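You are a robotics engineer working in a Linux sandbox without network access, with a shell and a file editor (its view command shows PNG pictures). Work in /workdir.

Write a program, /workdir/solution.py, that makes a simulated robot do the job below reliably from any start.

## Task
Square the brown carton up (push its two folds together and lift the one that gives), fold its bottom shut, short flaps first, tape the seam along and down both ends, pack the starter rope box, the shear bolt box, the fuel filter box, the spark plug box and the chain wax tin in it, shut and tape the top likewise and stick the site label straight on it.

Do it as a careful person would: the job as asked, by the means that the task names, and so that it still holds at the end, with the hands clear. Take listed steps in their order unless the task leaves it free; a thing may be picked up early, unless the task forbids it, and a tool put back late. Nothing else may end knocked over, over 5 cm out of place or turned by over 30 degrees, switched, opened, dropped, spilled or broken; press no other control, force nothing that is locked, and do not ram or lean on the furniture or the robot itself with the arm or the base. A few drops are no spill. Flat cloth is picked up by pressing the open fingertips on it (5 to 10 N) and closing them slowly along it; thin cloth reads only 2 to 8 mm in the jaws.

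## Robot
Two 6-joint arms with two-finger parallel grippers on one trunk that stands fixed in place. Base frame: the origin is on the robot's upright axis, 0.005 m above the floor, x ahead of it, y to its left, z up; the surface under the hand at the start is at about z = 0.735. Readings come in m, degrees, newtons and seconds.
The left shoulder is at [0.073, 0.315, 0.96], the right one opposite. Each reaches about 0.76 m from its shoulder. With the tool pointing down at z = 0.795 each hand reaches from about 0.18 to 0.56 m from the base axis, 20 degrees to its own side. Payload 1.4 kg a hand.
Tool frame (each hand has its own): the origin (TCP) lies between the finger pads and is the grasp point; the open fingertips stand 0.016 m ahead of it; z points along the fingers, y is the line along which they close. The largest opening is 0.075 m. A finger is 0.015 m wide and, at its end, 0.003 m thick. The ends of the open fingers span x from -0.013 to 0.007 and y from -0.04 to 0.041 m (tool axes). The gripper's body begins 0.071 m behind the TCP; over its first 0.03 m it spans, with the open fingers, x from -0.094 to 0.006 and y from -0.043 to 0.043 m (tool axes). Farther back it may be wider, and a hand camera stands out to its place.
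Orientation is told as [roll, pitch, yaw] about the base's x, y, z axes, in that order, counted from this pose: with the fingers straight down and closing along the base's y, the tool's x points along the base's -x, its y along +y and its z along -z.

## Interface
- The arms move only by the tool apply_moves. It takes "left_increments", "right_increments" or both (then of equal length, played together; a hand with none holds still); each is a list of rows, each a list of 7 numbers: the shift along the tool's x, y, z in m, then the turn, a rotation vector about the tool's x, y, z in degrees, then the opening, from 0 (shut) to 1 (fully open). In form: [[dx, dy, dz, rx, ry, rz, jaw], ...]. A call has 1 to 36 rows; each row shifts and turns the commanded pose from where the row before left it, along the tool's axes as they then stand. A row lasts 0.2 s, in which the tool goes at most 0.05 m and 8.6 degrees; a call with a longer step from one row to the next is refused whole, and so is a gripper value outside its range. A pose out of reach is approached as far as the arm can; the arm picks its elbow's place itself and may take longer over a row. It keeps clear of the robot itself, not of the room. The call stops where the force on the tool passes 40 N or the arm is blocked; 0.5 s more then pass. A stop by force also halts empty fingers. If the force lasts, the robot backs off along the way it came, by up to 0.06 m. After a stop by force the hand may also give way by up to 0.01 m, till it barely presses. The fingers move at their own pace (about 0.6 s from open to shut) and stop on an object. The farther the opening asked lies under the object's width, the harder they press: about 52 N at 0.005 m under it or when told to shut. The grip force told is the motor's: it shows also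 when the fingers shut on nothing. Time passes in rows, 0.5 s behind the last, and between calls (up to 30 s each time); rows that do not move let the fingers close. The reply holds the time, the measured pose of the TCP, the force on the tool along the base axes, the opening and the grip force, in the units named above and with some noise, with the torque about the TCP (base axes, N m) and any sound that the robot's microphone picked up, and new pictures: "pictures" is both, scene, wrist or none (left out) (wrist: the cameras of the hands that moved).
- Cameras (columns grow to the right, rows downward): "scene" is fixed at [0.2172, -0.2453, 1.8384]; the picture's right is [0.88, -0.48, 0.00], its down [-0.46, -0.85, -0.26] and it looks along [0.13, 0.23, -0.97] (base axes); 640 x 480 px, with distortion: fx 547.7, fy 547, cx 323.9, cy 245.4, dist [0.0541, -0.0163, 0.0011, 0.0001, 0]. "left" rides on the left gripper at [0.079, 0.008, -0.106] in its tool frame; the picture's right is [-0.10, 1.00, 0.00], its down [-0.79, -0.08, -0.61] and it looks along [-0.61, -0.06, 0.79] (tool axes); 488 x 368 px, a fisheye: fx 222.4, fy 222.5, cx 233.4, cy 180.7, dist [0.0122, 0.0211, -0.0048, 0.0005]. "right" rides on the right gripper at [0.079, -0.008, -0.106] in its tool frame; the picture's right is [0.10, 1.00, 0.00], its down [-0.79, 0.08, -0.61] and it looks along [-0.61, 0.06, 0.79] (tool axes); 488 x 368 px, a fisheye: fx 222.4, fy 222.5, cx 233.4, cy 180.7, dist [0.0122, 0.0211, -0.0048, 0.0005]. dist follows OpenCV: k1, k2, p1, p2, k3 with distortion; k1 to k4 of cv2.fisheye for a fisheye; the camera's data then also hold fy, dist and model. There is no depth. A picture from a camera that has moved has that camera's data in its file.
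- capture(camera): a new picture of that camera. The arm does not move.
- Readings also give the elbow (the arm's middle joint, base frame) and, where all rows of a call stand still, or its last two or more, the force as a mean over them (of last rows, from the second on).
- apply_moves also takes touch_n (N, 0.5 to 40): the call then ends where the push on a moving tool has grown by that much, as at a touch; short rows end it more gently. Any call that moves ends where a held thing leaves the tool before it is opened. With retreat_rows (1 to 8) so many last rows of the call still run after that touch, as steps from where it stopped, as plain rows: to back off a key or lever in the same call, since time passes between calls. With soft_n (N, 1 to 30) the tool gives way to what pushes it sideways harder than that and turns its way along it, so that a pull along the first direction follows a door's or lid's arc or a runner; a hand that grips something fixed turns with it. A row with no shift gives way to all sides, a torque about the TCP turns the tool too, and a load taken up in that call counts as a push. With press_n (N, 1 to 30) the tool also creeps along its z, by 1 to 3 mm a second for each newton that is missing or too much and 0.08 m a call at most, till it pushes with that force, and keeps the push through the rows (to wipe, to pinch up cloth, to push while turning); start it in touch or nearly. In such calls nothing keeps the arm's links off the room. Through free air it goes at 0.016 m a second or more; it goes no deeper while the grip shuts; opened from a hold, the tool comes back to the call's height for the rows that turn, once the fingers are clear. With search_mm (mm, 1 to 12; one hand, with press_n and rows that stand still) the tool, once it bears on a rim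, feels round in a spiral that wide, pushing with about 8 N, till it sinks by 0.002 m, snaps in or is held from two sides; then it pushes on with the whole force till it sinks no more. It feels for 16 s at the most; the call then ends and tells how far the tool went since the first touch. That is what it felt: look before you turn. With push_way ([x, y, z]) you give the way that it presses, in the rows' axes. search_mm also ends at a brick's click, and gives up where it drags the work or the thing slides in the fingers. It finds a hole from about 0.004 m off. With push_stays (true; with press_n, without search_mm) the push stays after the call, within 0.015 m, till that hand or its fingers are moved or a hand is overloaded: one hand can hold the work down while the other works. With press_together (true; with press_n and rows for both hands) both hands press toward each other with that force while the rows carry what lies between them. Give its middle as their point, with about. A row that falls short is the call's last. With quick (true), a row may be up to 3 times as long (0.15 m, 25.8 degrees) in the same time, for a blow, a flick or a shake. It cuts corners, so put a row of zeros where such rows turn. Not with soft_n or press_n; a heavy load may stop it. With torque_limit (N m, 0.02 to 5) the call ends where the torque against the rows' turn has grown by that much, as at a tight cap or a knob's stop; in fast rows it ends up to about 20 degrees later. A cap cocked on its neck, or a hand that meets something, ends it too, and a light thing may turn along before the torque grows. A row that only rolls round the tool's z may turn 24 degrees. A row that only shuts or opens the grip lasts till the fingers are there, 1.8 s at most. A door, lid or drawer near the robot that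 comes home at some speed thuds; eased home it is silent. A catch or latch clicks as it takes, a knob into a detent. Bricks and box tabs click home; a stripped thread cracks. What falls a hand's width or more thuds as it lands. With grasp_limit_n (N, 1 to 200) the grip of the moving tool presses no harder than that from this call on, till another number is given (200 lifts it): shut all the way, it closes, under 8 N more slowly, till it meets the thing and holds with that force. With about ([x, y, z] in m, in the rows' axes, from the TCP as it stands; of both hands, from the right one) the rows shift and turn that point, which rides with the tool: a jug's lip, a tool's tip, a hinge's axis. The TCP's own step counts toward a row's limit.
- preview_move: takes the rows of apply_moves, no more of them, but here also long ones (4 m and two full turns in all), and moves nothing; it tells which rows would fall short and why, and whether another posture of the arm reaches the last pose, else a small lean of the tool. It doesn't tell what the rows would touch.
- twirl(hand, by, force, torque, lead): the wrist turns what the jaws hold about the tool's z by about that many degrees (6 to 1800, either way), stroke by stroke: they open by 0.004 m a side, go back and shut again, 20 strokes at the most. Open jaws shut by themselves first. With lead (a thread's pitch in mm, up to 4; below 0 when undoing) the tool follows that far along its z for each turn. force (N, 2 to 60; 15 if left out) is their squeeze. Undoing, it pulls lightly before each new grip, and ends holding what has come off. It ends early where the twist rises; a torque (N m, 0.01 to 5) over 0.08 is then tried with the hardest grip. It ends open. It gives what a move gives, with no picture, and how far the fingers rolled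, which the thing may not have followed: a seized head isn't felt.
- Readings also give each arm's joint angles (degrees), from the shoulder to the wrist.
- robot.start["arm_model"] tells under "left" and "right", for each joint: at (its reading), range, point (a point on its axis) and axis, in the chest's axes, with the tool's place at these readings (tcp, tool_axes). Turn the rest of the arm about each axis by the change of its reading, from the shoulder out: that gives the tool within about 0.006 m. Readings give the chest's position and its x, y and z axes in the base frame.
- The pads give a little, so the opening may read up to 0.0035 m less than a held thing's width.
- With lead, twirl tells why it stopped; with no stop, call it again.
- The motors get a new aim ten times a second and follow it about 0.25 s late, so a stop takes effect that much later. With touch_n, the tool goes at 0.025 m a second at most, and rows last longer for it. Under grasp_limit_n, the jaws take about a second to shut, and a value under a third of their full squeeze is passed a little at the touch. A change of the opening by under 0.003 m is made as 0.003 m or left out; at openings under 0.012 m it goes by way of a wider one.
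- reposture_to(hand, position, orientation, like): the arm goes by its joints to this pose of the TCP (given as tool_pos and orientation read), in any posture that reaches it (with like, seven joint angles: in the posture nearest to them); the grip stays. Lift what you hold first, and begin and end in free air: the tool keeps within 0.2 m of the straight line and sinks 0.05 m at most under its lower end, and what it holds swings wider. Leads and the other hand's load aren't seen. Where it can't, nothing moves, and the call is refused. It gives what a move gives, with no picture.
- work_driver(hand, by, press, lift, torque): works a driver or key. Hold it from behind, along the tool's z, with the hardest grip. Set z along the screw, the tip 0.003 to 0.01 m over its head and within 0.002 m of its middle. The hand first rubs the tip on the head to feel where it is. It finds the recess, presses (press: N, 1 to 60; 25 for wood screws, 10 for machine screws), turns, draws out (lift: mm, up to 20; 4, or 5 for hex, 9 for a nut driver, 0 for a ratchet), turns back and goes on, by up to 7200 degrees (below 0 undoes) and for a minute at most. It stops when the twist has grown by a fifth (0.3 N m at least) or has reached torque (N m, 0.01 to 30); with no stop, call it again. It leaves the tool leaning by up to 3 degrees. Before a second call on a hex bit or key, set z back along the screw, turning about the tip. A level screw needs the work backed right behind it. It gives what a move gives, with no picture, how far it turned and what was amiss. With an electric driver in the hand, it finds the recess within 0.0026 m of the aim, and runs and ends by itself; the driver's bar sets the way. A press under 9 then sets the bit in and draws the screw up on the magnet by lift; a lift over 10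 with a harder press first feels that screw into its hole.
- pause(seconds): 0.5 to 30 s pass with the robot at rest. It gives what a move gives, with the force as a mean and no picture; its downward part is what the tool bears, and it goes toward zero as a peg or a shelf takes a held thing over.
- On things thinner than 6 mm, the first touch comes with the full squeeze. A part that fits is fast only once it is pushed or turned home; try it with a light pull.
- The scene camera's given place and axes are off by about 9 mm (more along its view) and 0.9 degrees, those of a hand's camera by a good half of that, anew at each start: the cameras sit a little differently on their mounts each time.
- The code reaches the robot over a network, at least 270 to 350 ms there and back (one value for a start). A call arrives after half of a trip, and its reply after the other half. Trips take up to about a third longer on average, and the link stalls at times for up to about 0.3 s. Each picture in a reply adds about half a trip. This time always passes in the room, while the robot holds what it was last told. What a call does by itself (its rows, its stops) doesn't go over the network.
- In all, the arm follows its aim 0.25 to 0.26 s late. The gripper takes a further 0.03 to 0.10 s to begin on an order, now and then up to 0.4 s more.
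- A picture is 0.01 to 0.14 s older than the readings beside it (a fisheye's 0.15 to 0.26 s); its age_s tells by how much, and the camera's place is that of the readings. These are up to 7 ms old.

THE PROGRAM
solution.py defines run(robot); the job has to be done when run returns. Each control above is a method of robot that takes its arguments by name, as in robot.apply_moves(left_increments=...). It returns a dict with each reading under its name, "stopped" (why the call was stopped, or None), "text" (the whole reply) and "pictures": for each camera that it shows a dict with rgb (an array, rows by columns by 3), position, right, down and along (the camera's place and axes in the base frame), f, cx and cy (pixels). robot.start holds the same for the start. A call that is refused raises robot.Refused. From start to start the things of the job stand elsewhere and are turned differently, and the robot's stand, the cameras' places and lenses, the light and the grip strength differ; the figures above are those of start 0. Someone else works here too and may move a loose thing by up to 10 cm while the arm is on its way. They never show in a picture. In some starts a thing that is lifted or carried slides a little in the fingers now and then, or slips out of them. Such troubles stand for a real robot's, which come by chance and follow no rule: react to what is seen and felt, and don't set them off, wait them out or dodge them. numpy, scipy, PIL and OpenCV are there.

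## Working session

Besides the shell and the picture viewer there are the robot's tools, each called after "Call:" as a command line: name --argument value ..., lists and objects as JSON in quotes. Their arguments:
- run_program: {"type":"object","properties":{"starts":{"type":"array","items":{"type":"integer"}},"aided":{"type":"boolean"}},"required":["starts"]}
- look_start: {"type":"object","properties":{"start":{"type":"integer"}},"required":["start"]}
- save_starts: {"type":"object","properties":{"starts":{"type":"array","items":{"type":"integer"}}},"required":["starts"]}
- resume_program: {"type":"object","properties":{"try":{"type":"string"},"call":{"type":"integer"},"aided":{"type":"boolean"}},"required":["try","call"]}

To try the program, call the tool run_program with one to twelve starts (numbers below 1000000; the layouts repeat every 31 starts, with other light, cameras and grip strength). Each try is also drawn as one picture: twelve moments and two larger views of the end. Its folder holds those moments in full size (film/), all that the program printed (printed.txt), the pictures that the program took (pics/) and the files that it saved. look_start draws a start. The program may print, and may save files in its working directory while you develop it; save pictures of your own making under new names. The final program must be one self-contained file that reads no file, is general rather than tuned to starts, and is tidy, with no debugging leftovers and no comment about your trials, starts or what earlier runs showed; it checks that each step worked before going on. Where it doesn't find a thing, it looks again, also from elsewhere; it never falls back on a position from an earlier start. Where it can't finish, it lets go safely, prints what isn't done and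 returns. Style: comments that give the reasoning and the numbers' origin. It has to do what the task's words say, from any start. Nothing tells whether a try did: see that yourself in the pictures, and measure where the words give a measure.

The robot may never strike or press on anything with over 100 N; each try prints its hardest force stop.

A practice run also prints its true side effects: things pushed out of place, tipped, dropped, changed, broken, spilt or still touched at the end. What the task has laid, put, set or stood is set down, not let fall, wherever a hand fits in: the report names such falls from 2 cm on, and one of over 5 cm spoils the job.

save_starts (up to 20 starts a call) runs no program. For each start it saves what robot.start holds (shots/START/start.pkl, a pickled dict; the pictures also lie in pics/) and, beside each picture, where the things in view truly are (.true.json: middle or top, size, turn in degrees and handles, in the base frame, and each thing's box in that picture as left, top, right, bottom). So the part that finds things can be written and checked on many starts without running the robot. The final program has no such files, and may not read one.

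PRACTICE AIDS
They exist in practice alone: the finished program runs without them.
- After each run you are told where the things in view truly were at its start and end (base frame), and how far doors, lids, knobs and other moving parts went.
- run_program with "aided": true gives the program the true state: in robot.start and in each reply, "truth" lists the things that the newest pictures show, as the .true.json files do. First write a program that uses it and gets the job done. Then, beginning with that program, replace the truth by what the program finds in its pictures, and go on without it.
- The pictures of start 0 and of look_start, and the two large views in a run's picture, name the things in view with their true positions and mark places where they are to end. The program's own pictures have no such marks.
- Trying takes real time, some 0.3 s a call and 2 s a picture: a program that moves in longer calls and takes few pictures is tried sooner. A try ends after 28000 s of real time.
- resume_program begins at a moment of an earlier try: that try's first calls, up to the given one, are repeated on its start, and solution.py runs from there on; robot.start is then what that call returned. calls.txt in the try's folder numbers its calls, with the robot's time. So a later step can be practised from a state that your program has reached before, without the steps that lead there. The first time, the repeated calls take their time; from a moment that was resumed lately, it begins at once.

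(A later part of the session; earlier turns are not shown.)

```bash
cd /workdir && cat src/i_squaring.py src/j_spots.py
```

```text
# ---------------------------------------------------------------- squaring the carton up

# The carton lies on one long wall. Its left fold stays on the table; the right one rises. Shut
# fingertips hardly slide on card or table, so they land first, push only then, and follow the card.
FLAT = LONG + SHORT + CARD
# As the tube goes over to the left it is slid to the right, so that it stays above where it lay.
SLIDE = 0.085
NEARLY_FLAT = 18  # up to this angle the tube opens only under a hard push
SQUARE_ENOUGH = 77  # from here the short flaps push the walls square as they go down
# A crease springs back by some 50 degrees: from 135 to about square. The stages give the corner's
# angle, the share of the slide, and how hard the right fold is pushed to the left and down.
SQUARING = [(42, 0, 10, 2.8), (55, 0, 7, 2.5), (70, 0, 4.5, 2), (80, 0, 4, 2), (88, 0.4, 3.5, 2),
            (100, 1, 3, 2), (107, 1, 3, 7), (120, 1, 2, 8), *[(145, 1, 1, 9)] * 12, (120, 1, 0, 3), (100, 1, 0, 0)]


def diagonal(corner):
    """From the left fold's hinge to the right one's."""
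    return np.array([LONG + SHORT * cos(corner), 0, SHORT * sin(corner)])


def left_fold(pose, corner=2):
    """A frame on the table under the lying carton's left fold, x to the right and y away."""
    return pose @ shift(-diagonal(corner)[0] / 2)


def squaring_paths(frame, goal, corner, arm):
    """On the flat carton a push has a lever of only 3 mm to open it, and none at all if it bears on
    the card's outer edges. So each hand pokes its fold with one corner of its tips, tilted such that
    this is as high as the hinge when they stand on the table: 4 mm on the left, 9 mm on the right.
    The right hand is open, so that its other finger can bear down on the tube once it leans over."""
    stages = [(max(angle, corner), between(frame, goal, share), np.array([push, 0, press]))
              for angle, share, push, press in SQUARING]

    def stopping(pitch, lean):
        def at(there, x, z, force=NO_FORCE):
            return touching(there, [x, 0, z], hand(0 * Z, 103, pitch, lean), [0.006, -0.002, TIP], force)
        # The tips stand on the table while the wall is a ramp; later the hand draws back from it.
        x = -0.004 - CARD * sin(corner)
        return [at(frame, x, 0.08), *[at(frame, x, 0.003)] * 2,
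                *(at(there, x, 0.003, push[0] * (X - Z) / 2 - 2 * Z) if angle < 80 else
                  at(there, -0.007 - 0.0024 * max(angle - 100, 0), 0.012, push[0] * X * (angle < 110))
                  for angle, there, push in stages), at(goal, -0.04, 0.07)]

    def pushing(pitch, lean):
        gap = 0.017 / sin(lean) / cos(pitch)  # the upper tip is 17 mm higher than the lower one

        def at(there, angle, x, z=0.0, force=NO_FORCE):
            return touching(there, diagonal(angle) + [x, 0, CARD * (angle < NEARLY_FLAT) + z],
                            hand(0 * Z, 103, pitch, lean), [-0.009, -gap / 2, TIP], force, gap)
        flat = corner < NEARLY_FLAT
        return [at(frame, corner, 0.012, 0.08), at(frame, 2, 0.007) if flat else at(frame, corner, 0.019),
                at(frame, corner, -0.008 * flat),
                *(at(there, angle, 0, 0, -push) for angle, there, push in stages),
                at(goal, 80, 0.03, 0.05)]

    if arm.side > 0:
        paths = [stopping(pitch, -44) for pitch in (20, 10, 30, 40)]
    else:
        paths = [pushing(*tilt) for tilt in ((32, 24), (34, 17), (29, 30))]
    return [(k / 1000, path) for k, path in enumerate(paths)]


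def sliding_paths(start, end, arm):
    """A fingertip grips the card about three times as well as the table does."""
    for pitch, out, far in itertools.product((20, 30, 40, 5), (0.15, 0.11), (-0.03, 0.03)):
        def on(frame, height, force=NO_FORCE):
            return touching(frame, [-out * arm.side, far, 0.013 + height], hand(0 * Z, 90, pitch), force=force)
        drag = 1.2 * unit(change_of(start, end)[:3]) - 2 * Z
        yield abs(pitch - 20) / 1e4 + (0.15 - out) / 50, [
            on(start, 0.09), on(start, 0), on(start, 0, -2 * Z), on(end, 0, drag), on(end, 0), on(end, 0.07)]


def squaring_needs(bench):
    fold = left_fold(np.eye(4))
    return [Need(arm, squaring_paths(fold, fold @ shift(SLIDE), 2, arm)) for arm in bench.arms]


def place_to_square_up(bench):
    """Where the flat carton should lie for both hands to have room at its folds, and one to raise it."""
    carton, blocks, across = bench.carton, bench.fixtures(), turn(Z, CROSSWISE)
    tube = carton.at(left_fold(across) @ shift(SLIDE + LONG / 2))
    tube.corner = 90
    needs = squaring_needs(bench)
    pinches = pinching_needs(bench, tube, across)

    def room_for(pose):
        # The near flaps may hang over the table's edge, but not the walls.
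        spare = standing_room(bench, carton, [pose], overhang=0.055)[0] + 0.005
        if spare > 0:
            spare = min(spare, room_at(pose, needs, blocks) - 0.003)
        return min(spare, max(room_at(pose, [need], blocks) for need in pinches)) if spare > 0 else spare

    changes = itertools.product(np.arange(-5, 6) * 0.02, np.arange(-5, 3) * 0.025, (0, -8, 8))
    return choose([(np.hypot(x, y) / 50 + abs(yaw) / 8000 + 0.004 * bool(x or y or yaw),
                    carton.pose @ placed(x, y, 0, yaw)) for x, y, yaw in changes], room_for,
                  "square the carton up")


def make_room(bench):
    """Put aside what lies round the carton, and slide it to where it can be squared up."""
    carton = bench.carton
    for _ in range(4):
        pose = place_to_square_up(bench)
        LOG('  slide', change_of(carton.pose, pose)[[0, 1, 5]])
        make_way(bench, [hull(carton, pose, -0.003)], pose, squaring_needs(bench))
        if np.allclose(pose, carton.pose):
            return
        bench.move(bench.reach_for_carton(lambda arm: sliding_paths(carton.pose, pose, arm),
                                        "slide the carton"), speed=0.06)
        carton.pose = pose
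        bench.find(carton, bench.look())


def break_open(bench, stop, poke):
    """Push the flat carton's folds together and lift the right one. The card first comes up as one
    stiff plate, and gives at 12 to 20 N. Tells whether it did."""
    left, right = bench.arms
    way = bench.carton.pose[:3, :3]
    bench.move({arm: [arm.aim._replace(force=-3.5 * Z)] for arm in bench.arms})
    poke = off(poke, (right.pose - right.aim.pose)[2, 3] * Z, way @ [-2, 0, -1])
    bench.move({right: [off(poke, 0.015 * way[:, 0]), poke]}, speed=0.02)

    def squeeze(*stages):
        """The left tips bear on the table, whose friction takes half the push."""
        with contextlib.suppress(Failed):  # a jolt, as in bend_over
            bench.move({left: [stop._replace(force=way @ (force * (X - Z) / 2 - 2 * Z)) for _, force in stages],
                        right: [off(poke, way @ (fold - flat), -force * way @ unit(fold))
                                for fold, force in stages]}, speed=0.05)
        return norm(left.tip - right.tip)

    flat = diagonal(bench.carton.corner)
    raised = unit(diagonal(36)) * norm(flat)
    rigid = squeeze((flat, 6), (raised, 7))
    gave = (bench.carton.corner > AJAR  # then it has given before
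            or any(squeeze((raised, force)) < rigid - 0.008 for force in range(11, 27, 3)))
    LOG('gave', gave, norm(bench.right.aim.force), STATE(bench))
    if not gave:
        squeeze((raised, 7), (flat, 6), (flat, 0))
    return gave


def bend_over(bench, paths):
    """As the fold opens under the fingertip, a jolt may stop the call. The tube then stays between
    the hands, which go on from the stage that they have reached."""
    for _ in range(4):
        stage = np.argmin([norm((aim.pose - bench.right.pose)[:3, 3]) for aim in paths[bench.right][:-3]])
        with contextlib.suppress(Failed):
            return bench.move({arm: path[stage:] for arm, path in paths.items()}, speed=0.06)
    raise Failed("the carton jams")


def square_up(bench):
    """Open the tube, and bend it so far past square that it springs back to square."""
    carton = bench.carton
    if carton.corner < NEARLY_FLAT:
        make_room(bench)
    goal = left_fold(carton.pose, carton.corner) @ shift(SLIDE * (carton.corner < 45))
    paths = bench.reach_for_carton(
        lambda arm: squaring_paths(left_fold(carton.pose, carton.corner), goal, carton.corner, arm),
        "square the carton up")
    bench.move({arm: path[:2] for arm, path in paths.items()}, speed=0.06, grasp_limit_n=200)
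    flat = carton.corner < NEARLY_FLAT
    if not flat or break_open(bench, *(path[2] for path in paths.values())):
        bend_over(bench, {arm: path[2 + flat:] for arm, path in paths.items()})
        carton.corner, carton.pose = 85, goal @ shift(diagonal(85)[0] / 2)
    else:
        bench.move({arm: path[1::-1] for arm, path in paths.items()}, speed=0.06)
    bench.find(carton, bench.look())
    if carton.corner < SQUARE_ENOUGH:
        raise Failed("the carton does not stay square")


# ---------------------------------------------------------------- moving the carton

# Each piece of work wants the carton at a spot of its own: with its long side pointing away from
# the robot, or across. A need is an arm's choice of paths for that work, in the carton's frame.
LENGTHWISE, CROSSWISE = 0, -90
Need = namedtuple("Need", "arm options load", defaults=(Load(),))
ENOUGH = 0.008
MOVE_COST = 0.01  # so much more room is worth moving the carton for


def turned_to(pose, yaw, period=180):
    """Of the poses that differ by half turns, or by quarter turns, the one nearest to a yaw."""
    return pose @ turn(Z, period * round((yaw - yaw_of(pose)) / period))


def ahead(pose):
    return turned_to(pose, 0, 90)


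def options_at(spot, need):
    return [(cost, carried(spot, path)) for cost, path in need.options]


def room_at(spot, needs, blocks):
    spare = AMPLE
    for need in needs:
        if spare > 0:
            spare = min(spare, best_room(need.arm, options_at(spot, need), blocks, need.load))
    return spare


def score_at(spot, need, blocks):
    """The room for a need, less what the path costs that gives it."""
    return rate(options_at(spot, need), lambda path: room(need.arm, path, blocks)).score


def with_later(spare, spot, later, blocks):
    """Needs that could be met elsewhere count only once there is enough room for the others."""
    return min(spare, max(room_at(spot, later, blocks), 0) + ENOUGH) if spare > ENOUGH else spare


def make_way(bench, keep_out, spot=np.eye(4), needs=(), things=None):
    """Put aside the loose things that lie in some blocks or leave no room for some needs."""
    staying = bench.fixtures()
    swept = [each for need in needs for each in swept_by(
        need.arm, best_path(need.arm, options_at(spot, need), staying, need.load) or [], need.load)]
    least = min(room_at(spot, needs, staying), ENOUGH)
    for thing in bench.loose if things is None else things:
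        if thing.pose is None:
            continue
        if (distance_to(keep_out, balls_on(thing.blocks())) < ENOUGH
                or room_at(spot, needs, staying + thing.blocks()) < least):
            LOG('  park', thing.name)
            persist(put, bench, thing, parking_places(bench, thing, keep_out + swept))
        staying += thing.blocks()


def hull(carton, pose, margin):
    at, half = block(*carton.boxes[0], pose)
    return at, half + margin


def standing_room(bench, carton, poses, keep_free=(), overhang=0.02):
    """The room round the carton at each of some poses; it may overhang the table by a little."""
    around = moved(np.array(poses), balls_on([block(*carton.boxes[0])]))
    return np.minimum(distance_to([*bench.fixtures(), *keep_free], around) - 0.005,
                      bench.on_table(around).min(1) + overhang)


def spots_for(bench, carton, yaw, keep_free=()):
    """Where the carton can stand. A spot costs more the farther off and the tighter it is, and for
    each loose thing that lies there."""
    spots = np.array([placed(x, y, 0, yaw + turned) for x in np.arange(0.28, 0.57, 0.02)
                      for y in np.arange(-0.3, 0.31, 0.025) for turned in range(-36, 37, 6)])
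    spare = standing_room(bench, carton, spots, keep_free)
    spots, spare = spots[spare > 0.005], spare[spare > 0.005]
    costs = (np.maximum(AMPLE - spare, 0) + norm((spots - carton.pose)[:, :3, 3]) / 60
             + np.abs(wrap(yaw_of(spots) - yaw)) / 3e4)
    for thing in bench.loose:
        if thing.pose is not None:
            costs += (0.004 if thing is bench.gun else 0.002) * (distance_to([hull(carton, np.eye(4), 0.05)],
                                          moved(inv(spots), balls_on(thing.blocks()))) < 0)
    return list(zip(costs, spots))


def pinch_flap(bench, arm, path, grip):
    """Go to a path's second aim and shut the jaws on a flap there. Returns the rest of the path."""
    bench.move({arm: path[:2]}, speed=0.08)
    DBG('astride')
    bench.shut(arm, grip)
    DBG('pinched')
    if not 0.001 < arm.gap < path[1].gap - 0.025:
        bench.move({arm: [path[1]] * 3 + path[:1]}, speed=0.08)
        raise Failed("the fingers missed the flap")
    return path[2:]


def rolling(carton, goal, angles, shares):
    """The carton's frames as it is tipped over its far lower edge and drawn part way to a goal."""
    start = ahead(carton.pose)
    far = apply(inv(start) @ carton.pose, carton.faces)[..., 0].max()
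    edges = start @ shift(far), goal @ shift(-carton.body[2, 3])
    return np.array([between(*edges, share) @ turn(Y, angle) @ shift(-far) for angle, share in zip(angles, shares)])


def raising_paths(carton, goal, arm):
    """A hand pinches the lying carton's upper flap and swings it up. It cannot come in level, so
    its jaws grip lightly, and close as the flap turns in line with them. Until then it presses the
    lower edge on the table, or the carton would whip round and out of the jaws."""
    rim = shift(-HEIGHT / 2 - FLAP, -SHORT / 2 * cos(carton.corner), 2 * carton.body[2, 3] - CARD / 2)
    angles = np.array([0, 0, 0, 0, 10, 20, 32, 45, 57, 68, 79, 90, 90, 90, 90, 90, 90])
    gaps = np.array([1, 1, *[0] * 11, 1, 1, 1, 1])
    for dip, in_line in ((20, 20), (32, 20), (44, 20), (55, 32)):
        askew = dip * np.maximum(1 - angles / in_line, 0)
        across = 0.026 * sin(askew) / cos(askew)  # how much of the opening the flap takes up
        rolled = rolling(carton, goal, angles, np.interp(angles, [in_line, 75], [0, 1])) @ rim
        presses = rolled[:, :3, :3] @ [2, 0, -2.3] * ((angles > 0) & (angles <= in_line))[:, None]
        rolled[0] = rolled[0] @ shift(-0.04)
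        rolled[2:-5, 2, 3] += 0.004
        rolled[-1, 2, 3] += 0.055
        frames = rolled @ turn(Y, askew - 90) @ np.array([shift(width / 2) for width in across])
        for pitch, along in itertools.product((25, 40, 10, 50), (0, 0.035, -0.035)):
            yield (dip - 20) / 4000 + abs(pitch - 25) / 1e4 + abs(along) / 20, list(map(
                Aim, frames @ hand([0, along, -0.026], -90 * arm.side, pitch), gaps * (across + 0.037), presses))


def pinching_needs(bench, carton, frame):
    """How either hand begins to raise the lying carton, told in some frame."""
    return [Need(arm, [(cost, carried(inv(frame), path[:7]))
                       for cost, path in raising_paths(carton, ahead(carton.pose), arm)]) for arm in bench.arms]


def astride(hinge, arm, place, push, pitch, lean, gap):
    """Open jaws that push inward and down with the outer pad; the fingers' shells would slip."""
    return touching(hinge, place * [1, arm.side, 1], turn(X, -arm.side * lean) @ hand(0 * Z, 0, pitch),
                    [0.006, arm.side * gap / 2, TIP], [0, -arm.side * push[0], -push[1]], gap)


def clasping_paths(frames, arm, width=SHORT):
    """Both hands hold the carton between their outer pads, just under its upper edges, and take the
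    point between them through some frames. Under a squeeze of 9 N the soft wrists would buckle."""
    # How far the pads are out and up from where they hold, and the squeeze.
    closing = [(0.012, 0.06, 0), (0.012, 0, 0), (0, 0, 0)]
    stages = [*((frames[0], *stage) for stage in closing), *((frame, 0, 0, 5) for frame in frames),
              *((frames[-1], *stage) for stage in closing[::-1])]
    for pitch, lean in itertools.product((15, 28, 3, 40), (48, 57)):
        yield abs(pitch - 15) / 1e4 + (lean - 48) / 3000, [
            astride(frame, arm, np.array([0, width / 2 + CARD + out, up]), (squeeze, -0.1 * squeeze), pitch, lean, OPENING)
            for frame, out, up, squeeze in stages]


def tipping_paths(carton, goal, arm):
    """Lifted by its near upper corner, the standing carton swings under that by its own weight.
    It is then let down over the edge that is lowest."""
    corner = np.array([-LONG / 2 - CARD + 0.022, 0, carton.top[2, 3] + CARD - 0.022])
    start, edge = ahead(carton.pose) @ shift(*corner), goal @ shift(-carton.body[2, 3])
    return clasping_paths([start, start, *(
        edge @ shift(*apply(turn(Y, angle), corner - (LONG / 2 + CARD) * X) + lift * Z)
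        for angle, lift in ((54, 0.004), (63, 0.002), (72, 0), (81, 0), (90, -0.002), (90, -0.002)))], arm)


def tipping_needs(bench, carton, goal=None):
    """What each hand has to do to tip the carton, about where it is or toward a goal."""
    paths_for = tipping_paths if carton.stands else raising_paths
    return [Need(arm, list(paths_for(carton, ahead(carton.pose if goal is None else goal), arm)))
            for arm in bench.arms]


def tip_over(bench, yaw, later=()):
    """Roll the carton a quarter turn away from the robot: both hands lay it down, one raises it."""
    carton, blocks = bench.carton, bench.fixtures()
    tipped = carton.tipped(ahead(carton.pose))
    raising = tipping_needs(bench, tipped.at(np.eye(4)))

    def needs_for(spot, arms):
        return [need for need in tipping_needs(bench, carton, spot) if need.arm in arms]

    def room_for(plan):
        spare = room_at(np.eye(4), needs_for(*plan), blocks)
        if spare > 0 and carton.stands:
            return min(spare, max(room_at(plan[0], [need], blocks) for need in raising))
        return with_later(spare, plan[0], later, blocks)

    teams = [(0, bench.arms)] if carton.stands else [
        (AMPLE - score, [need.arm]) for need in pinching_needs(bench, carton, np.eye(4))
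        for score in [score_at(np.eye(4), need, blocks)] if score > -0.002]
    spots = [(cost + abs(change[5]) / 1e4, spot) for cost, spot in spots_for(bench, tipped, yaw)
             for change in [change_of(ahead(carton.pose), ahead(spot))] if norm(change[:2]) < 0.16 and abs(change[5]) < 25]
    plans = [(cost + extra, (spot, arms)) for cost, spot in spots for extra, arms in teams]
    plan = rate(plans, room_for).option
    if not plan and not carton.stands:
        make_raisable(bench)
    spot, arms = needed(plan, "tip the carton")
    LOG('  tip', spot[:2, 3], int(yaw_of(spot)), [arm.name for arm in arms], room_for((spot, arms)))
    make_way(bench, [hull(carton, carton.pose, 0), hull(tipped, spot, 0.025)], needs=needs_for(spot, arms))
    paths = bench.reach_for_carton(lambda arm: needs_for(spot, [arm])[0].options, "tip the carton", arms)
    if not carton.stands:
        paths = {arm: pinch_flap(bench, arm, path, 10) for arm, path in paths.items()}
    try:
        bench.move(paths, speed=0.07)
    except Failed as trouble:
        print(f"While tipping the carton, {trouble}.")
        recover(bench)
    if bench.recognise(carton.tipped(ahead(spot)), carton.at(carton.pose)) > 0:
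        raise Failed("the carton did not tip over")


def way_to(bench, goal):
    """Poses that lead the standing carton to a goal, if need be in a bow round what is fixed."""
    carton, shares = bench.carton, np.linspace(0, 1, 9)
    straight = [between(carton.pose, goal, share) for share in shares]
    ways = [(np.hypot(x, y) / 20, [shift(x * sin(180 * share), y * sin(180 * share)) @ pose
                                   for share, pose in zip(shares, straight)])
            for x, y in itertools.product((0, -0.025, 0.025, -0.05, 0.05), repeat=2)]
    return rate(ways, lambda way: standing_room(bench, carton, way[1:], overhang=0.07).min() + 0.005).option


def turning_paths(tops, sides):
    """A hand pinches an upright long flap and takes the carton's top through some poses."""
    for side, along, back, pitch in itertools.product(sides, (0, 0.03, -0.03), (0, 180), (25, 10, 40)):
        grasp = hand([along, side * (SHORT + CARD) / 2, 0.04], back, pitch)
        first, last = tops[0] @ grasp, tops[-1] @ grasp
        yield abs(along) / 20 + abs(pitch - 25) / 1e4, [
            Aim(shift(z=0.09) @ first, 0.04), Aim(first, 0.04),
            *(Aim(shift(z=0.004) @ top @ grasp, 0) for top in tops),
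            Aim(last, 0), *[Aim(last, 0.04)] * 3, Aim(shift(z=0.08) @ last, 0.04)]


def drag_toward(bench, goal, sides):
    """Take the standing carton by a long flap, as far toward a goal as one grasp will go."""
    carton = bench.carton
    ways = list(filter(None, (way_to(bench, goal @ turn(Z, half)) for half in (0, 180))))

    def best(blocks):
        options = [(cost + abs(change_of(way[0], way[-1])[5]) / 1e4 + extra, (arm, path, way[:count]))
                   for way in ways for count, extra in ((9, 0), (7, 0.01), (5, 0.011), (3, 0.02))
                   for cost, path in turning_paths([pose @ shift(z=carton.top[2, 3])
                                                    for pose in [carton.pose, *way[1:count]]], sides)
                   for arm in bench.free_arms()]
        return choose(options, lambda option: room(*option[:2], blocks), "turn the carton")

    arm, path, way = best(bench.fixtures())
    ways = [way]
    make_way(bench, [hull(carton, pose, 0.01) for pose in way[1:]] + [hull(carton, goal, 0.02)])
    (arm, path), = bench.reach_for(carton, lambda: dict([best(bench.obstacles(carton))[:2]])).items()
    rest = pinch_flap(bench, arm, path, 30)
    try:
        bench.move({arm: rest}, speed=0.08)
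    finally:
        carton.pose = upright(arm.pose @ inv(path[1].pose) @ carton.pose)
    bench.find(carton, bench.look())


def carrying_paths(carton, poses, arm):
    """By its upper edges, however it rests; an open tube may lean to one side."""
    tube = np.allclose(carton.tilt, turn(X, 90))
    middle = shift(0, -tube * SHORT / 2 * cos(carton.corner),
                   carton.top[2, 3] - 0.014 if carton.stands else 2 * carton.body[2, 3] - 0.018)
    return clasping_paths([ahead(pose) @ middle for pose in poses], arm, LONG if tube else SHORT)


def lift_to(bench, goal):
    """With no upright long flap to take it by, both hands carry the carton."""
    carton = bench.carton
    way = needed(way_to(bench, turned_to(goal, yaw_of(carton.pose))), "carry the carton")
    make_way(bench, [hull(carton, pose, 0.015) for pose in way[1:]])
    bench.move(bench.reach_for_carton(lambda arm: carrying_paths(carton, [carton.pose, *way[1:]], arm),
                                      "carry the carton"), speed=0.06)
    carton.pose = way[-1]
    bench.find(carton, bench.look())


def make_raisable(bench):
    """Carry the lying carton to where a hand can raise it. Turned far, it would slip from the pads."""
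    carton, blocks = bench.carton, bench.fixtures()
    askew = inv(ahead(carton.pose)) @ carton.pose
    raising = tipping_needs(bench, carton.at(askew))

    def room_for(pose):
        spare = min(best_room(arm, carrying_paths(carton, [pose], arm), blocks) for arm in bench.arms)
        return min(spare, max(score_at(ahead(pose), need, blocks) for need in raising)) if spare > 0 else spare

    spots = [(cost + abs(change_of(carton.pose, spot)[5]) / 3000, spot)
             for cost, spot in spots_for(bench, carton, yaw_of(askew))]
    lift_to(bench, choose(spots, room_for, "raise the carton"))


def bring(bench, yaw, needs, later=(), keep_free=(), at_cost=1.0):
    """Get the standing carton to a spot that suits some needs, and if it can later ones too.
    It takes up blocks that are to be kept free only at some cost."""
    carton, blocks = bench.carton, bench.fixtures()

    def room_for(spot):
        return with_later(room_at(spot, needs, blocks), spot, later, blocks)

    for moves in range(6):
        here = turned_to(carton.pose, yaw)
        spots = [(cost + extra + MOVE_COST * (1 + moves / 2), spot) for extra, free in ((0, keep_free), (at_cost, ()))
                 for cost, spot in spots_for(bench, carton, yaw, free)]
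        if abs(wrap(yaw_of(here) - yaw)) < 42:
            spots += [(extra, here) for extra, free in ((0, keep_free), (at_cost, ()))
                      if standing_room(bench, carton, [here], free)[0] > -0.005]
        spot = choose(spots, room_for, "work at the carton")
        LOG('  spot', spot[:2, 3], int(yaw_of(spot)), room_for(spot), 'here' if spot is here else '')
        if spot is here:
            return make_way(bench, [], here, needs)
        for thing in filter(None, [arm.load.thing for arm in bench.arms]):
            put(bench, thing, parking_places(bench, thing, [hull(carton, spot, 0.03)]))
        sides = [side for side in (1, -1) if carton.flaps[1 + side] < 25]
        if sides:
            drag_toward(bench, spot, sides)
        else:
            lift_to(bench, spot)
    raise Failed("the carton does not get to where the hands can work at it")
```

```bash
cd /workdir && cat src/g_bench.py src/h_carrying.py
```

```text
# ---------------------------------------------------------------- looking and finding ways

AMPLE = 0.015  # more clearance than this is no better: a hand gets within about 5 mm of its aim
Choice = namedtuple("Choice", "score room option")


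def clearance(arm, path, blocks):
    frames = arm.links(arm.joints_for(np.array([aim.pose for aim in path]))[0])
    return distance_to(blocks, arm_balls(frames, arm.gap, arm.load)).min()


def room(arm, path, blocks, load=None):
    """The least clearance along a path of aims; a degree from a joint's stop counts as 1.5 mm.
    Only the fingers and what they hold may touch the table."""
    q, margin = arm.joints_for(np.array([aim.pose for aim in path]))
    if margin.min() < 0:
        return -1.0
    frames = arm.links(q)
    gap = max(arm.gap if aim.gap is None else aim.gap for aim in path)
    spare = min(0.0015 * margin.min(), (body_balls(frames) @ [0, 0, 1, -1]).min() + 0.005,
                distance_to(blocks, arm_balls(frames, gap, load or arm.load)).min())
    # For a push the hand is sent farther than it gets, and the robot refuses that near its chest.
    sent = [at + GIVE * arm.torques(links, apply(aim.pose, aim.at), aim.force)
            for at, links, aim in zip(q, frames, path) if spare > 0 and norm(aim.force) > 6]
    return min(spare, distance_to(CHEST, body_balls(arm.links(sent))).min()) if sent else spare


def rate(options, room_for):
    """Of (cost, option) pairs, the one with the most room beyond its cost."""
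    chosen = Choice(-1.0, -1.0, None)
    for cost, option in sorted(options, key=lambda pair: pair[0]):
        if AMPLE - cost <= chosen.score:
            break
        spare = min(room_for(option), AMPLE)
        if spare > 0 and spare - cost > chosen.score:
            chosen = Choice(spare - cost, spare, option)
    return chosen


def needed(option, what):
    if option is None:
        raise Failed(f"there is no room to {what}")
    return option


def choose(options, room_for, what):
    return needed(rate(options, room_for).option, what)


def best_path(arm, options, blocks, load=None):
    return rate(options, lambda path: room(arm, path, blocks, load)).option


def best_room(arm, options, blocks, load=None):
    return rate(options, lambda path: room(arm, path, blocks, load)).room


def choose_path(arm, options, blocks, what):
    return needed(best_path(arm, options, blocks), what)


def swept_by(arm, path, load=None):
    return [each for aim in path for each in
            arm_blocks(arm.links(arm.joints_for(aim.pose)[0]), aim.gap or 0, load or arm.load)]


def carried(change, path):
    """A path that has gone along with a thing's change of pose."""
    return [aim._replace(pose=change @ aim.pose, force=change[:3, :3] @ aim.force) for aim in path]


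class Bench(Rig):
    """The robot at its table, with all that lies on it."""

    def __init__(self, robot):
        super().__init__(robot)
        self.table = None
        self.leaflet = Thing("leaflet", "white", LEAFLET_SHEET, LEAFLET_BOXES, range(-30, 31, 10))
        self.carton = Carton()
        self.gun = Gun()
        self.label = Thing("label", "white", LABEL_SHEET, FEEDER_BOXES, range(-60, 61, 10),
                           FEEDER_HEIGHT)
        self.label_place = None  # on the carton's top, once it is laid
        self.goods = [Good(name, *looks) for name, looks in GOODS.items()]
        self.things = [self.leaflet, self.carton, self.gun, self.label, *self.goods]
        self.loose = [*self.goods, self.gun]
        for thing in self.things:  # the leaflet stands behind them all
            thing.neighbours = [other for other in self.things[1:] if other is not thing]
        self.dice = np.random.default_rng(0)

    def obstacles(self, *but):
        return CHEST + [each for thing in self.things if thing not in but for each in thing.blocks()]

    def fixtures(self):
        """What has to stay where it is."""
        return self.obstacles(self.carton, *self.loose)

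    def other(self, arm):
        return self.arms[arm is self.left]

    def other_arm(self, arm, aim=None):
        """The other arm, where it is or at an aim, with the distance that the robot keeps from it."""
        return [(at, half + 0.015) for at, half in swept_by(self.other(arm), [aim or self.other(arm).aim])]

    def on_table(self, points):
        """How far points are inside the table's rim."""
        inside = np.asarray(points)[..., :2] - self.table[:2, 3]
        return (TABLE_HALF - np.abs(inside @ self.table[:2, :2])).min(-1)

    def route(self, arm, goal, blocks, berth=0.03):
        """Joint angles that lead to an aim round the blocks: the shortest way through poses
        scattered above the straight one, of which only as many legs are checked as need be."""
        gap = max(arm.gap, goal.gap or 0)
        ends = np.array([arm.aim.pose, goal.pose])
        q = arm.joints_for(ends)[0]
        near = q[0] + (q[1] - q[0]) * self.dice.uniform(-0.1, 1.1, (300, 1)) + self.dice.normal(0, 12, (300, 6))
        near[:, 1:3] -= self.dice.uniform(0, 30, (300, 2))  # shoulder and elbow raise the hand
        near = np.vstack([near, *(q - lift * np.eye(6)[1] for lift in (10, 20, 30))])
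        nodes, margin = arm.joints_for(np.vstack([*(shift(z=z) @ ends for z in (0.04, 0.08, 0.14, 0.2)),
                                                  arm.links(near)[:, -1]]))
        nodes = np.vstack([q, nodes[margin > 6]])

        def clearance(joints):
            return distance_to([*blocks, block(-2, 2, -2, 2, -1, 0)], arm_balls(arm.links(joints), gap, arm.load))

        # A swing gives things a wide berth, except near its ends where they are closer.
        spare = clearance(q)

        def clear(joints):
            least = np.minimum(spare - 0.003 + berth / 60 * norm(joints[:, None] - q), berth).min(1)
            return clearance(joints) >= least

        nodes = nodes[clear(nodes)]
        cost, checked = norm((nodes[:, None] - nodes) * SWEEP) + 10, set()
        while len(checked) < 300:
            before, chain = dijkstra(cost, indices=0, return_predecessors=True)[1], [1]
            while chain[0] > 0:
                chain.insert(0, before[chain[0]])
            if chain[0] < 0:
                break
            legs = [leg for leg in zip(chain, chain[1:]) if leg not in checked]
            if not legs:
                return nodes[chain[1:]]
            a, b = legs[0]
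            checked.add((a, b))
            if not clear(np.linspace(nodes[a], nodes[b], int(cost[a, b] / 4))).all():
                cost[a, b] = cost[b, a] = np.inf
        if berth > 0.01:
            return self.route(arm, goal, blocks, berth / 2)
        raise Failed(f"the {arm.name} arm finds no free way")

    def travel(self, goals):
        """Take arms through free air to their aims: together if they stay apart, else in turn."""
        for arm, goal in goals.items():
            if goal.gap is not None:
                if arm.load.thing:
                    raise Failed(f"the {arm.name} hand is not free")
                arm.aim = arm.aim._replace(gap=goal.gap)
        if len(goals) == 2:
            ways = eased({arm: self.route(arm, goals[arm], self.obstacles()) for arm in goals})
            left, right = (arm.links(ways[arm]) for arm in self.arms)
            if all(distance_to(arm_blocks(a, OPENING, self.left.load),
                               arm_balls(b, OPENING, self.right.load)) > 0.04
                   for a, b in zip(left, right)):
                self.swing(ways)
                return
        for arm in sorted(goals, key=lambda arm: -room(arm, [goals[arm]], self.other_arm(arm))):
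            self.swing(eased({arm: self.route(arm, goals[arm], self.obstacles() + self.other_arm(arm))}))

    def withdraw(self):
        """Take hands that touch something back into free air."""
        for arm in self.arms:
            ways = [((back + up + 2 * out) / 100,
                     [Aim(shift(0, out * arm.side, up) @ arm.pose @ shift(z=-back) @ turn(Y, -pitch))])
                    for back, up, pitch in ((0, 0, 0), (0, 0.06, 0), (0.06, 0, 0), (0.05, 0.04, 0),
                                            (0.05, 0.1, 10), (0.05, 0.15, 20)) for out in (0, 0.05)]
            on_flap = not arm.load.blocks and arm.gap > arm.aim.gap + 0.0015
            path = (best_path(arm, ways[4 * on_flap:], self.obstacles() + self.other_arm(arm))
                    or best_path(arm, ways[2 + 2 * on_flap:], CHEST) or ways[0][1])
            with contextlib.suppress(Failed):  # then it stays as far as it has got
                if on_flap:
                    self.move({arm: [Aim(arm.pose, max(arm.gap, 0.03))]}, rest=2)
                self.move({arm: path}, speed=0.06)

    def free_arms(self):
        return [arm for arm in self.arms if not arm.load.blocks]

    def viewpoint(self, arm, point, distance, blocks, aside=0.0):
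        """A pose from which a hand's camera, on its own side of a point, looks down at it."""
        way = np.degrees(np.arctan2(*(point - arm.shoulder[:3, 3])[1::-1])) - arm.side * (15 + aside)
        options = []
        for yaw, pitch, further in itertools.product(range(-40, 41, 20), (-10, 5, 20, 35, 50),
                                                     (1, 0.8, 1.2, 1.5)):
            # The middle of what the fingers leave of the picture is 20 degrees off their line.
            pose = (hand(point, way + yaw, pitch) @ turn(Y, -20) @ shift(z=-distance * further)
                    @ turn(Y, 20) @ shift(*FINGERTIP - arm.mount[:3, 3]))
            options.append(((abs(yaw) + abs(pitch - 25)) / 4000 + abs(further - 1) / 50, Aim(pose)))
        return rate(options, lambda aim: room(arm, [aim], blocks) - 0.015).option

    def views_of(self, point, arms, distance=0.36, aside=0.0):
        goals = {}
        for arm in arms:
            # An arm that stays, or whose pose is chosen already, is in the way of this one.
            beside = self.other_arm(arm, *goals.values()) if goals or len(arms) == 1 else []
            goals[arm] = self.viewpoint(arm, point, distance, self.obstacles() + beside, aside) or arm.aim
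        self.travel(goals)
        return self.look(arms)

    def approach(self, paths, watched=False):
        """Bring hands to the start of their paths. An idle arm that is in the way or is to watch
        goes first, if it can to where it sees the carton."""
        for arm, path in paths.items():
            idle, swept = self.other(arm), swept_by(arm, path)
            if idle not in paths and (watched or clearance(idle, [idle.aim], swept) < 0.05):
                blocks = self.obstacles() + self.other_arm(idle) + [(at, half + 0.05) for at, half in swept]
                aims = (self.viewpoint(idle, point, 0.36, blocks, 15)
                        for point in np.linspace(self.carton.body[:3, 3], [0.5, 0.45 * idle.side, 0], 4))
                self.travel({idle: next(filter(None, aims), idle.aim)})
        self.travel({arm: path[0] for arm, path in paths.items()})

    def free_for(self, thing):
        """The cells of the ground plan on which to look for a thing: the gun and the leaflet have
        the colours of several others."""
        cells = np.dstack([GROUND, np.zeros(GROUND.shape) + 0.01])[:, :, None]
        alike = [each for other in (self.gun, self.leaflet) if other is not thing
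                 for each in other.blocks()]
        borne = distance_to(self.label.blocks(), cells) < 0.02 if thing.floor else self.on_table(GROUND) > -0.03
        return borne & (distance_to(alike, cells) > 0)

    def seen_in(self, thing, views):
        """Whether the views show a thing, where it was or elsewhere; its pose is then set."""
        return (thing.pose is not None and thing.refit(views)
                or thing.accept(thing.best_fit(views, self.free_for(thing))))

    def find(self, thing, views=()):
        """Locate a thing in the views at hand; failing that, look at it, and then all round."""
        if views and self.seen_in(thing, views):
            return
        self.withdraw()
        arms = self.free_arms()
        if thing.pose is not None:
            middle = apply(thing.pose, thing.faces.mean((0, 1)))
            nearest = min(arms, key=lambda arm: norm(arm.shoulder[:3, 3] - middle))
            for distance, aside in ((0.38, 0), (0.45, -25)):
                views = self.views_of(middle, arms if thing is self.carton else [nearest], distance, aside)
                if self.seen_in(thing, views):
                    return
        views = []
        for arm in arms:
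            for x, y in ((0.45, 0.05), (0.6, 0.3), (0.55, 0.55), (0.35, 0.45)):
                views += self.views_of(np.array([x, y * arm.side, 0]), [arm], 0.4, -15)
        if not self.seen_in(thing, views):
            raise Failed(f"the {thing.name} is nowhere to be seen")

    def reach_for(self, thing, plan):
        """Bring hands to the start of the paths that plan() gives, and return these paths as they
        have to run for where the thing is seen from there: it may have been moved meanwhile."""
        for _ in range(4):
            paths, before = plan(), thing.pose
            self.approach(paths, thing is self.carton)
            views = self.look(self.arms if thing is self.carton else list(paths))
            in_sight = thing.refit(views)
            if not in_sight:
                self.find(thing, views)
            if (np.abs(change_of(before, thing.pose)) < [0.012] * 3 + [6] * 3).all():
                paths = {arm: carried(thing.pose @ inv(before), path) for arm, path in paths.items()}
                if not in_sight:
                    self.approach(paths)
                return paths
            if norm(change_of(before, thing.pose)[:3]) > 0.03:
                break
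        raise Failed(f"the {thing.name} is not where the hands expect it")

    def reach_for_carton(self, options, what, arms=None):
        """The same at the carton, for each hand by the best of its options(arm)."""
        return self.reach_for(self.carton, lambda: {
            arm: choose_path(arm, options(arm), self.obstacles(self.carton), what) for arm in arms or self.arms})

    def recognise(self, *states):
        """Look at the carton afresh, and tell which of some likenesses it has: the first, if in doubt."""
        carton = self.carton
        carton.become(states[0])
        views = self.views_of(carton.body[:3, 3], self.free_arms())
        fits = [state.best_fit(views, self.free_for(carton)) for state in states]
        best = np.argmax([found.match - 0.02 * k for k, found in enumerate(fits)])
        LOG('  became', *[found.match for found in fits])
        carton.become(states[best])
        if fits[best].match > 0.45:
            carton.take(fits[best].values)
        self.find(carton, views)
        return best

    def survey(self):
        """Look all round, calibrate arms and cameras, and find the table and all that is on it."""
        views = []
        for q in SURVEY:
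            self.swing(eased({arm: [q] for arm in self.arms}), gap=0)
            views += self.look()
        points = calibrate(views, self.arms)
        for arm in self.arms:
            arm.grey = balance([view for view in views if view.arm is arm])
        _, x, y, yaw = likely_places(from_above(views, "table", 0), TABLE_TOP, range(-24, 25, 3))[0]
        top = fit(views, lambda v: {"table": apply(nudge(v), TABLE_TOP)}, [x, y, 0, 0, 0, yaw],
                  [0.05, 0.05, 0.01, 1, 1, 3], FROM_AFAR)
        if top.match < 0.4:
            raise Failed("the table's rim is not to be seen")
        self.table = placed(*top.values[:2], 0, top.values[5])
        for arm in self.arms:
            arm.shoulder = self.table @ inv(nudge(top.values)) @ arm.shoulder
            arm.aim = arm.aim._replace(pose=arm.pose)
        for view in views:
            view.place()
        # Nothing on the table but the leaflet is higher than the feeder.
        high = points[(self.on_table(points) > 0) & (np.abs(points[:, 2] - 0.18) < 0.09)]
        self.leaflet.pose = placed(*np.median(high, axis=0)[:2], 0, yaw) @ shift(-0.09, -0.02)
        for _ in range(3):
            self.leaflet.take(self.leaflet.fit_at(views, *self.leaflet.pose[:2, 3],
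                                                  yaw_of(self.leaflet.pose)).values)
        for thing in [thing for thing in self.things[1:] if not self.seen_in(thing, views)]:
            self.find(thing)
        for thing in self.loose:
            thing.arm = self.left if (inv(self.table) @ thing.pose)[1, 3] > 0 else self.right
        self.gun.arm = self.right


# ---------------------------------------------------------------- taking and putting down

def persist(step, bench, *arguments):
    """Do a step that starts from what it sees; try again if it fails."""
    for tries_left in range(5, -1, -1):
        try:
            return step(bench, *arguments)
        except Failed as trouble:
            recover(bench)
            if not tries_left:
                raise
            print(f"Once more, since {trouble}.")
        if tries_left == 3 and bench.carton.pose is not None:  # perhaps it is not where it is thought to be
            with contextlib.suppress(Failed):
                bench.recognise(bench.carton)


def recover(bench):
    """Get both hands into free air, and look for what has slipped out of them."""
    lost = [release(arm) for arm in bench.arms if arm.load.thing and has_slipped(arm)]
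    bench.withdraw()
    for arm in bench.arms:  # in case the trouble came from that
        arm.astray = arm.astray or norm(arm.miss) > 0.008
    for thing in lost:
        search(bench, thing, bench.look())


def search(bench, thing, views):
    """Find a thing that has fallen on the table or on the feeder. Only in the carton can it be hidden."""
    for thing.floor in (0.0, FEEDER_HEIGHT):
        with contextlib.suppress(Failed):
            return bench.find(thing, views)
        if thing in bench.goods and bench.carton.holds(thing.pose):
            return print(f"The {thing.name} was last held over the carton, and is not to be seen outside it.")
    raise Failed(f"the {thing.name} has fallen out of sight")


def has_slipped(arm):
    return arm.gap < arm.load.thing.width - 0.012


def release(arm):
    """Note that an arm's load now lies below where it was held."""
    thing, pose = arm.load.thing, arm.pose @ arm.load.seat
    thing.floor = 0.0
    thing.take([*pose[:2, 3], yaw_of(pose)])
    arm.load = Load()
    return thing


def best_grasp(bench, thing, room_after=lambda load: AMPLE):
    """The path to a grasp for which room_after(load) says that the thing can be put down."""
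    blocks = bench.obstacles(thing)

    def room_for(path):
        spare = room(thing.arm, path, blocks)
        return min(spare, room_after(thing.as_load(path[-1].pose))) if spare > 0 else spare

    return rate(thing.grasps(), room_for).option


def take(bench, thing, room_after):
    """Grasp and lift a thing, unless it is held already."""
    arm = thing.arm
    if arm.load.thing is thing:
        return
    path = bench.reach_for(thing, lambda: {
        arm: needed(best_grasp(bench, thing, room_after), f"take the {thing.name}")})[arm]
    bench.move({arm: path}, speed=0.06)
    if norm(arm.miss) < 0.012:
        bench.shut(arm, thing.grip)
    LOG('  take', thing.name, STATE(bench, [arm]))
    if abs(arm.gap - thing.width) > 0.007:
        bench.move({arm: [path[-1]] * 2 + path[::-1]}, speed=0.06)
        raise Failed(f"the grasp missed the {thing.name}")
    thing.home = thing.pose if thing.home is None else thing.home
    # As far as the hand has missed its aim along the jaws' line, they have centred the thing.
    missed = nudge(change_of(path[-1].pose, arm.pose) * [1, 0, 1, 0, 1, 0])
    arm.load, thing.pose = thing.as_load(path[-1].pose @ missed), None
    bench.move({arm: [Aim(shift(z=0.05) @ path[-1].pose)]}, speed=0.06)


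def check_hold(arm):
    if has_slipped(arm):
        raise Failed(f"the {arm.load.thing.name} has slipped out")


def gauge(bench, arm):
    """See how a load sits in the jaws: it may have slid or swivelled between them. So near by, the
    camera's own error shows too, as a shift across the jaws."""
    def pose(v):
        return arm.pose @ nudge([*v[:3], 0, v[3], 0]) @ arm.load.seat

    thing, (view,) = arm.load.thing, bench.look([arm])
    check_hold(arm)
    del view.loads[arm]
    near, far = (fit([view], lambda v: {thing.colour: apply(pose(v), thing.faces)}, np.zeros(4),
                     [0.006, 0.003, 0.006, 6], reaches) for reaches in (FROM_AFAR[4:], FROM_AFAR))
    found = far if far.match > near.match + 0.1 else near  # far edges may be the background's
    LOG('  gauge #%d' % G.n, thing.name, found.values[[0, 2, 3]] * [1e3, 1e3, 1], found.match, found.shown, found is far)
    if found.match > 0.5:
        arm.load = thing.as_load(arm.pose, pose(found.values * [1, 0, 1, 1]))


def lowering(pose, load):
    """The path that sets a load down at a pose, with the gap to which the jaws will open."""
    return [Aim(shift(z=height) @ pose @ inv(load.seat), min(load.thing.width + 0.02, OPENING))
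            for height in (0.06, 0.01, -0.001)]


def held(path):
    """A path with the jaws left as they are."""
    return [aim._replace(gap=None) for aim in path]


def set_down(bench, arm, path):
    """Follow a path with the jaws shut, open them at its end and go back along it."""
    bench.move({arm: held(path)}, speed=0.06)
    LOG('  down', STATE(bench, [arm]))
    for aside in ((-0.005, 0.007), (0, -0.014), (0.005, 0.007)):
        if arm.miss[2] > 0.014:  # it has landed on an edge
            path = [aim._replace(pose=aim.pose @ shift(*aside)) for aim in path]
            bench.move({arm: held(path[-3:])}, speed=0.06)
            LOG('  down again', STATE(bench, [arm]))
    if arm.miss[2] > 0.03:
        bench.move({arm: held(path[::-1])}, speed=0.08)
        raise Failed(f"the {arm.load.thing.name} does not get down to its place")
    check_hold(arm)
    release(arm)
    bench.move({arm: [path[-1]] * 2 + path[::-1]}, speed=0.08)


def parking_places(bench, thing, keep_out=(), grasp=None):
    """Free places for a thing; they cost least where it is easily taken again, far from the carton."""
    arm, blocks = thing.arm, bench.obstacles(thing) + [hull(bench.carton, bench.carton.pose, 0.015)]
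    places = np.array([placed(*arm.shoulder[:2, 3], thing.height, way * arm.side) @ placed(far, 0, 0, yaw)
                       for way in range(-45, 91, 3) for far in np.arange(0.2, 0.63, 0.02) for yaw in (0, -35, 35)])
    around = moved(places, balls_on([block(*box) for box in thing.boxes]))
    places = places[(bench.on_table(around).min(1) > 0.015) & (distance_to(blocks, around) > 0.03)
                    & (distance_to(keep_out, around) > 0.025)]
    q, margin = arm.joints_for(places @ (thing.grasp() if grasp is None else grasp))
    spare = np.minimum(0.001 * margin, distance_to(bench.obstacles(thing), arm_balls(arm.links(q), OPENING)))
    costs = (0.006 * (spare < 0.005) + 0.001 * np.clip(14 - margin, 0, 14) + np.clip(AMPLE - spare, 0, AMPLE) / 4
             + np.maximum(0.36 - norm((places - bench.carton.pose)[:, :3, 3]), 0) / 50)
    return list(zip(costs, places))


def put(bench, thing, places, regrasp=True):
    """Put a thing at the best of some (cost, pose) places."""
    arm, blocks = thing.arm, bench.obstacles(thing)

    def best_place(load):
        return rate(places, lambda pose: room(arm, lowering(pose, load), blocks, load))

    (take_for if regrasp else take)(bench, thing, lambda load: best_place(load).room)
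    path = lowering(needed(best_place(arm.load).option, f"put the {thing.name} down"), arm.load)
    bench.approach({arm: held(path)})
    set_down(bench, arm, path)
    bench.find(thing, bench.look([arm]))


def best_drawing(thing, blocks):
    return rate(thing.drawing_paths(),
                lambda path: room(thing.arm, path, blocks, thing.as_load(path[1].pose, thing.pose))).option


def access_to(thing, blocks):
    """The blocks that an arm sweeps to grasp a thing, or else to draw it nearer."""
    path = best_path(thing.arm, thing.grasps(), blocks) or best_drawing(thing, blocks)
    return swept_by(thing.arm, path, thing.as_load(path[1].pose, thing.pose)) if path else []


def get_at(bench, thing):
    """For a thing that cannot be grasped: put aside what is in the way, or draw the thing nearer."""
    arm = thing.arm
    others = [other for other in bench.loose if other.pose is not None and best_grasp(bench, other)]
    make_way(bench, access_to(thing, bench.obstacles(thing, *others)), things=others)
    if best_grasp(bench, thing):
        return
    paths = bench.reach_for(thing, lambda: {
        arm: needed(best_drawing(thing, bench.obstacles(thing)), f"reach the {thing.name}")})
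    LOG('  draw', thing.name)
    bench.move(paths, speed=0.05, grasp_limit_n=200)
    thing.pose = paths[arm][-1].pose @ inv(paths[arm][0].pose) @ thing.pose
    bench.find(thing, bench.look([arm]))


def take_for(bench, thing, room_after):
    """Take a thing by a grasp that suits some work. If it lies or is held such that there is none,
    it is first put where it can be taken better."""
    arm = thing.arm
    if arm.load.thing not in (None, thing):
        put(bench, arm.load.thing, parking_places(bench, arm.load.thing))
    for _ in range(3):
        if not arm.load.thing and not best_grasp(bench, thing):
            get_at(bench, thing)
    if room_after(arm.load) <= 0 if arm.load.thing else not best_grasp(bench, thing, room_after):
        LOG('  regrasp', thing.name)
        grasp = choose([(k / 1000, thing.grasp(pitch)) for k, pitch in enumerate(thing.pitches)],
                       lambda grasp: room_after(thing.as_load(grasp, np.eye(4))), f"handle the {thing.name}")
        put(bench, thing, parking_places(bench, thing, grasp=grasp), regrasp=False)
    take(bench, thing, room_after)
```

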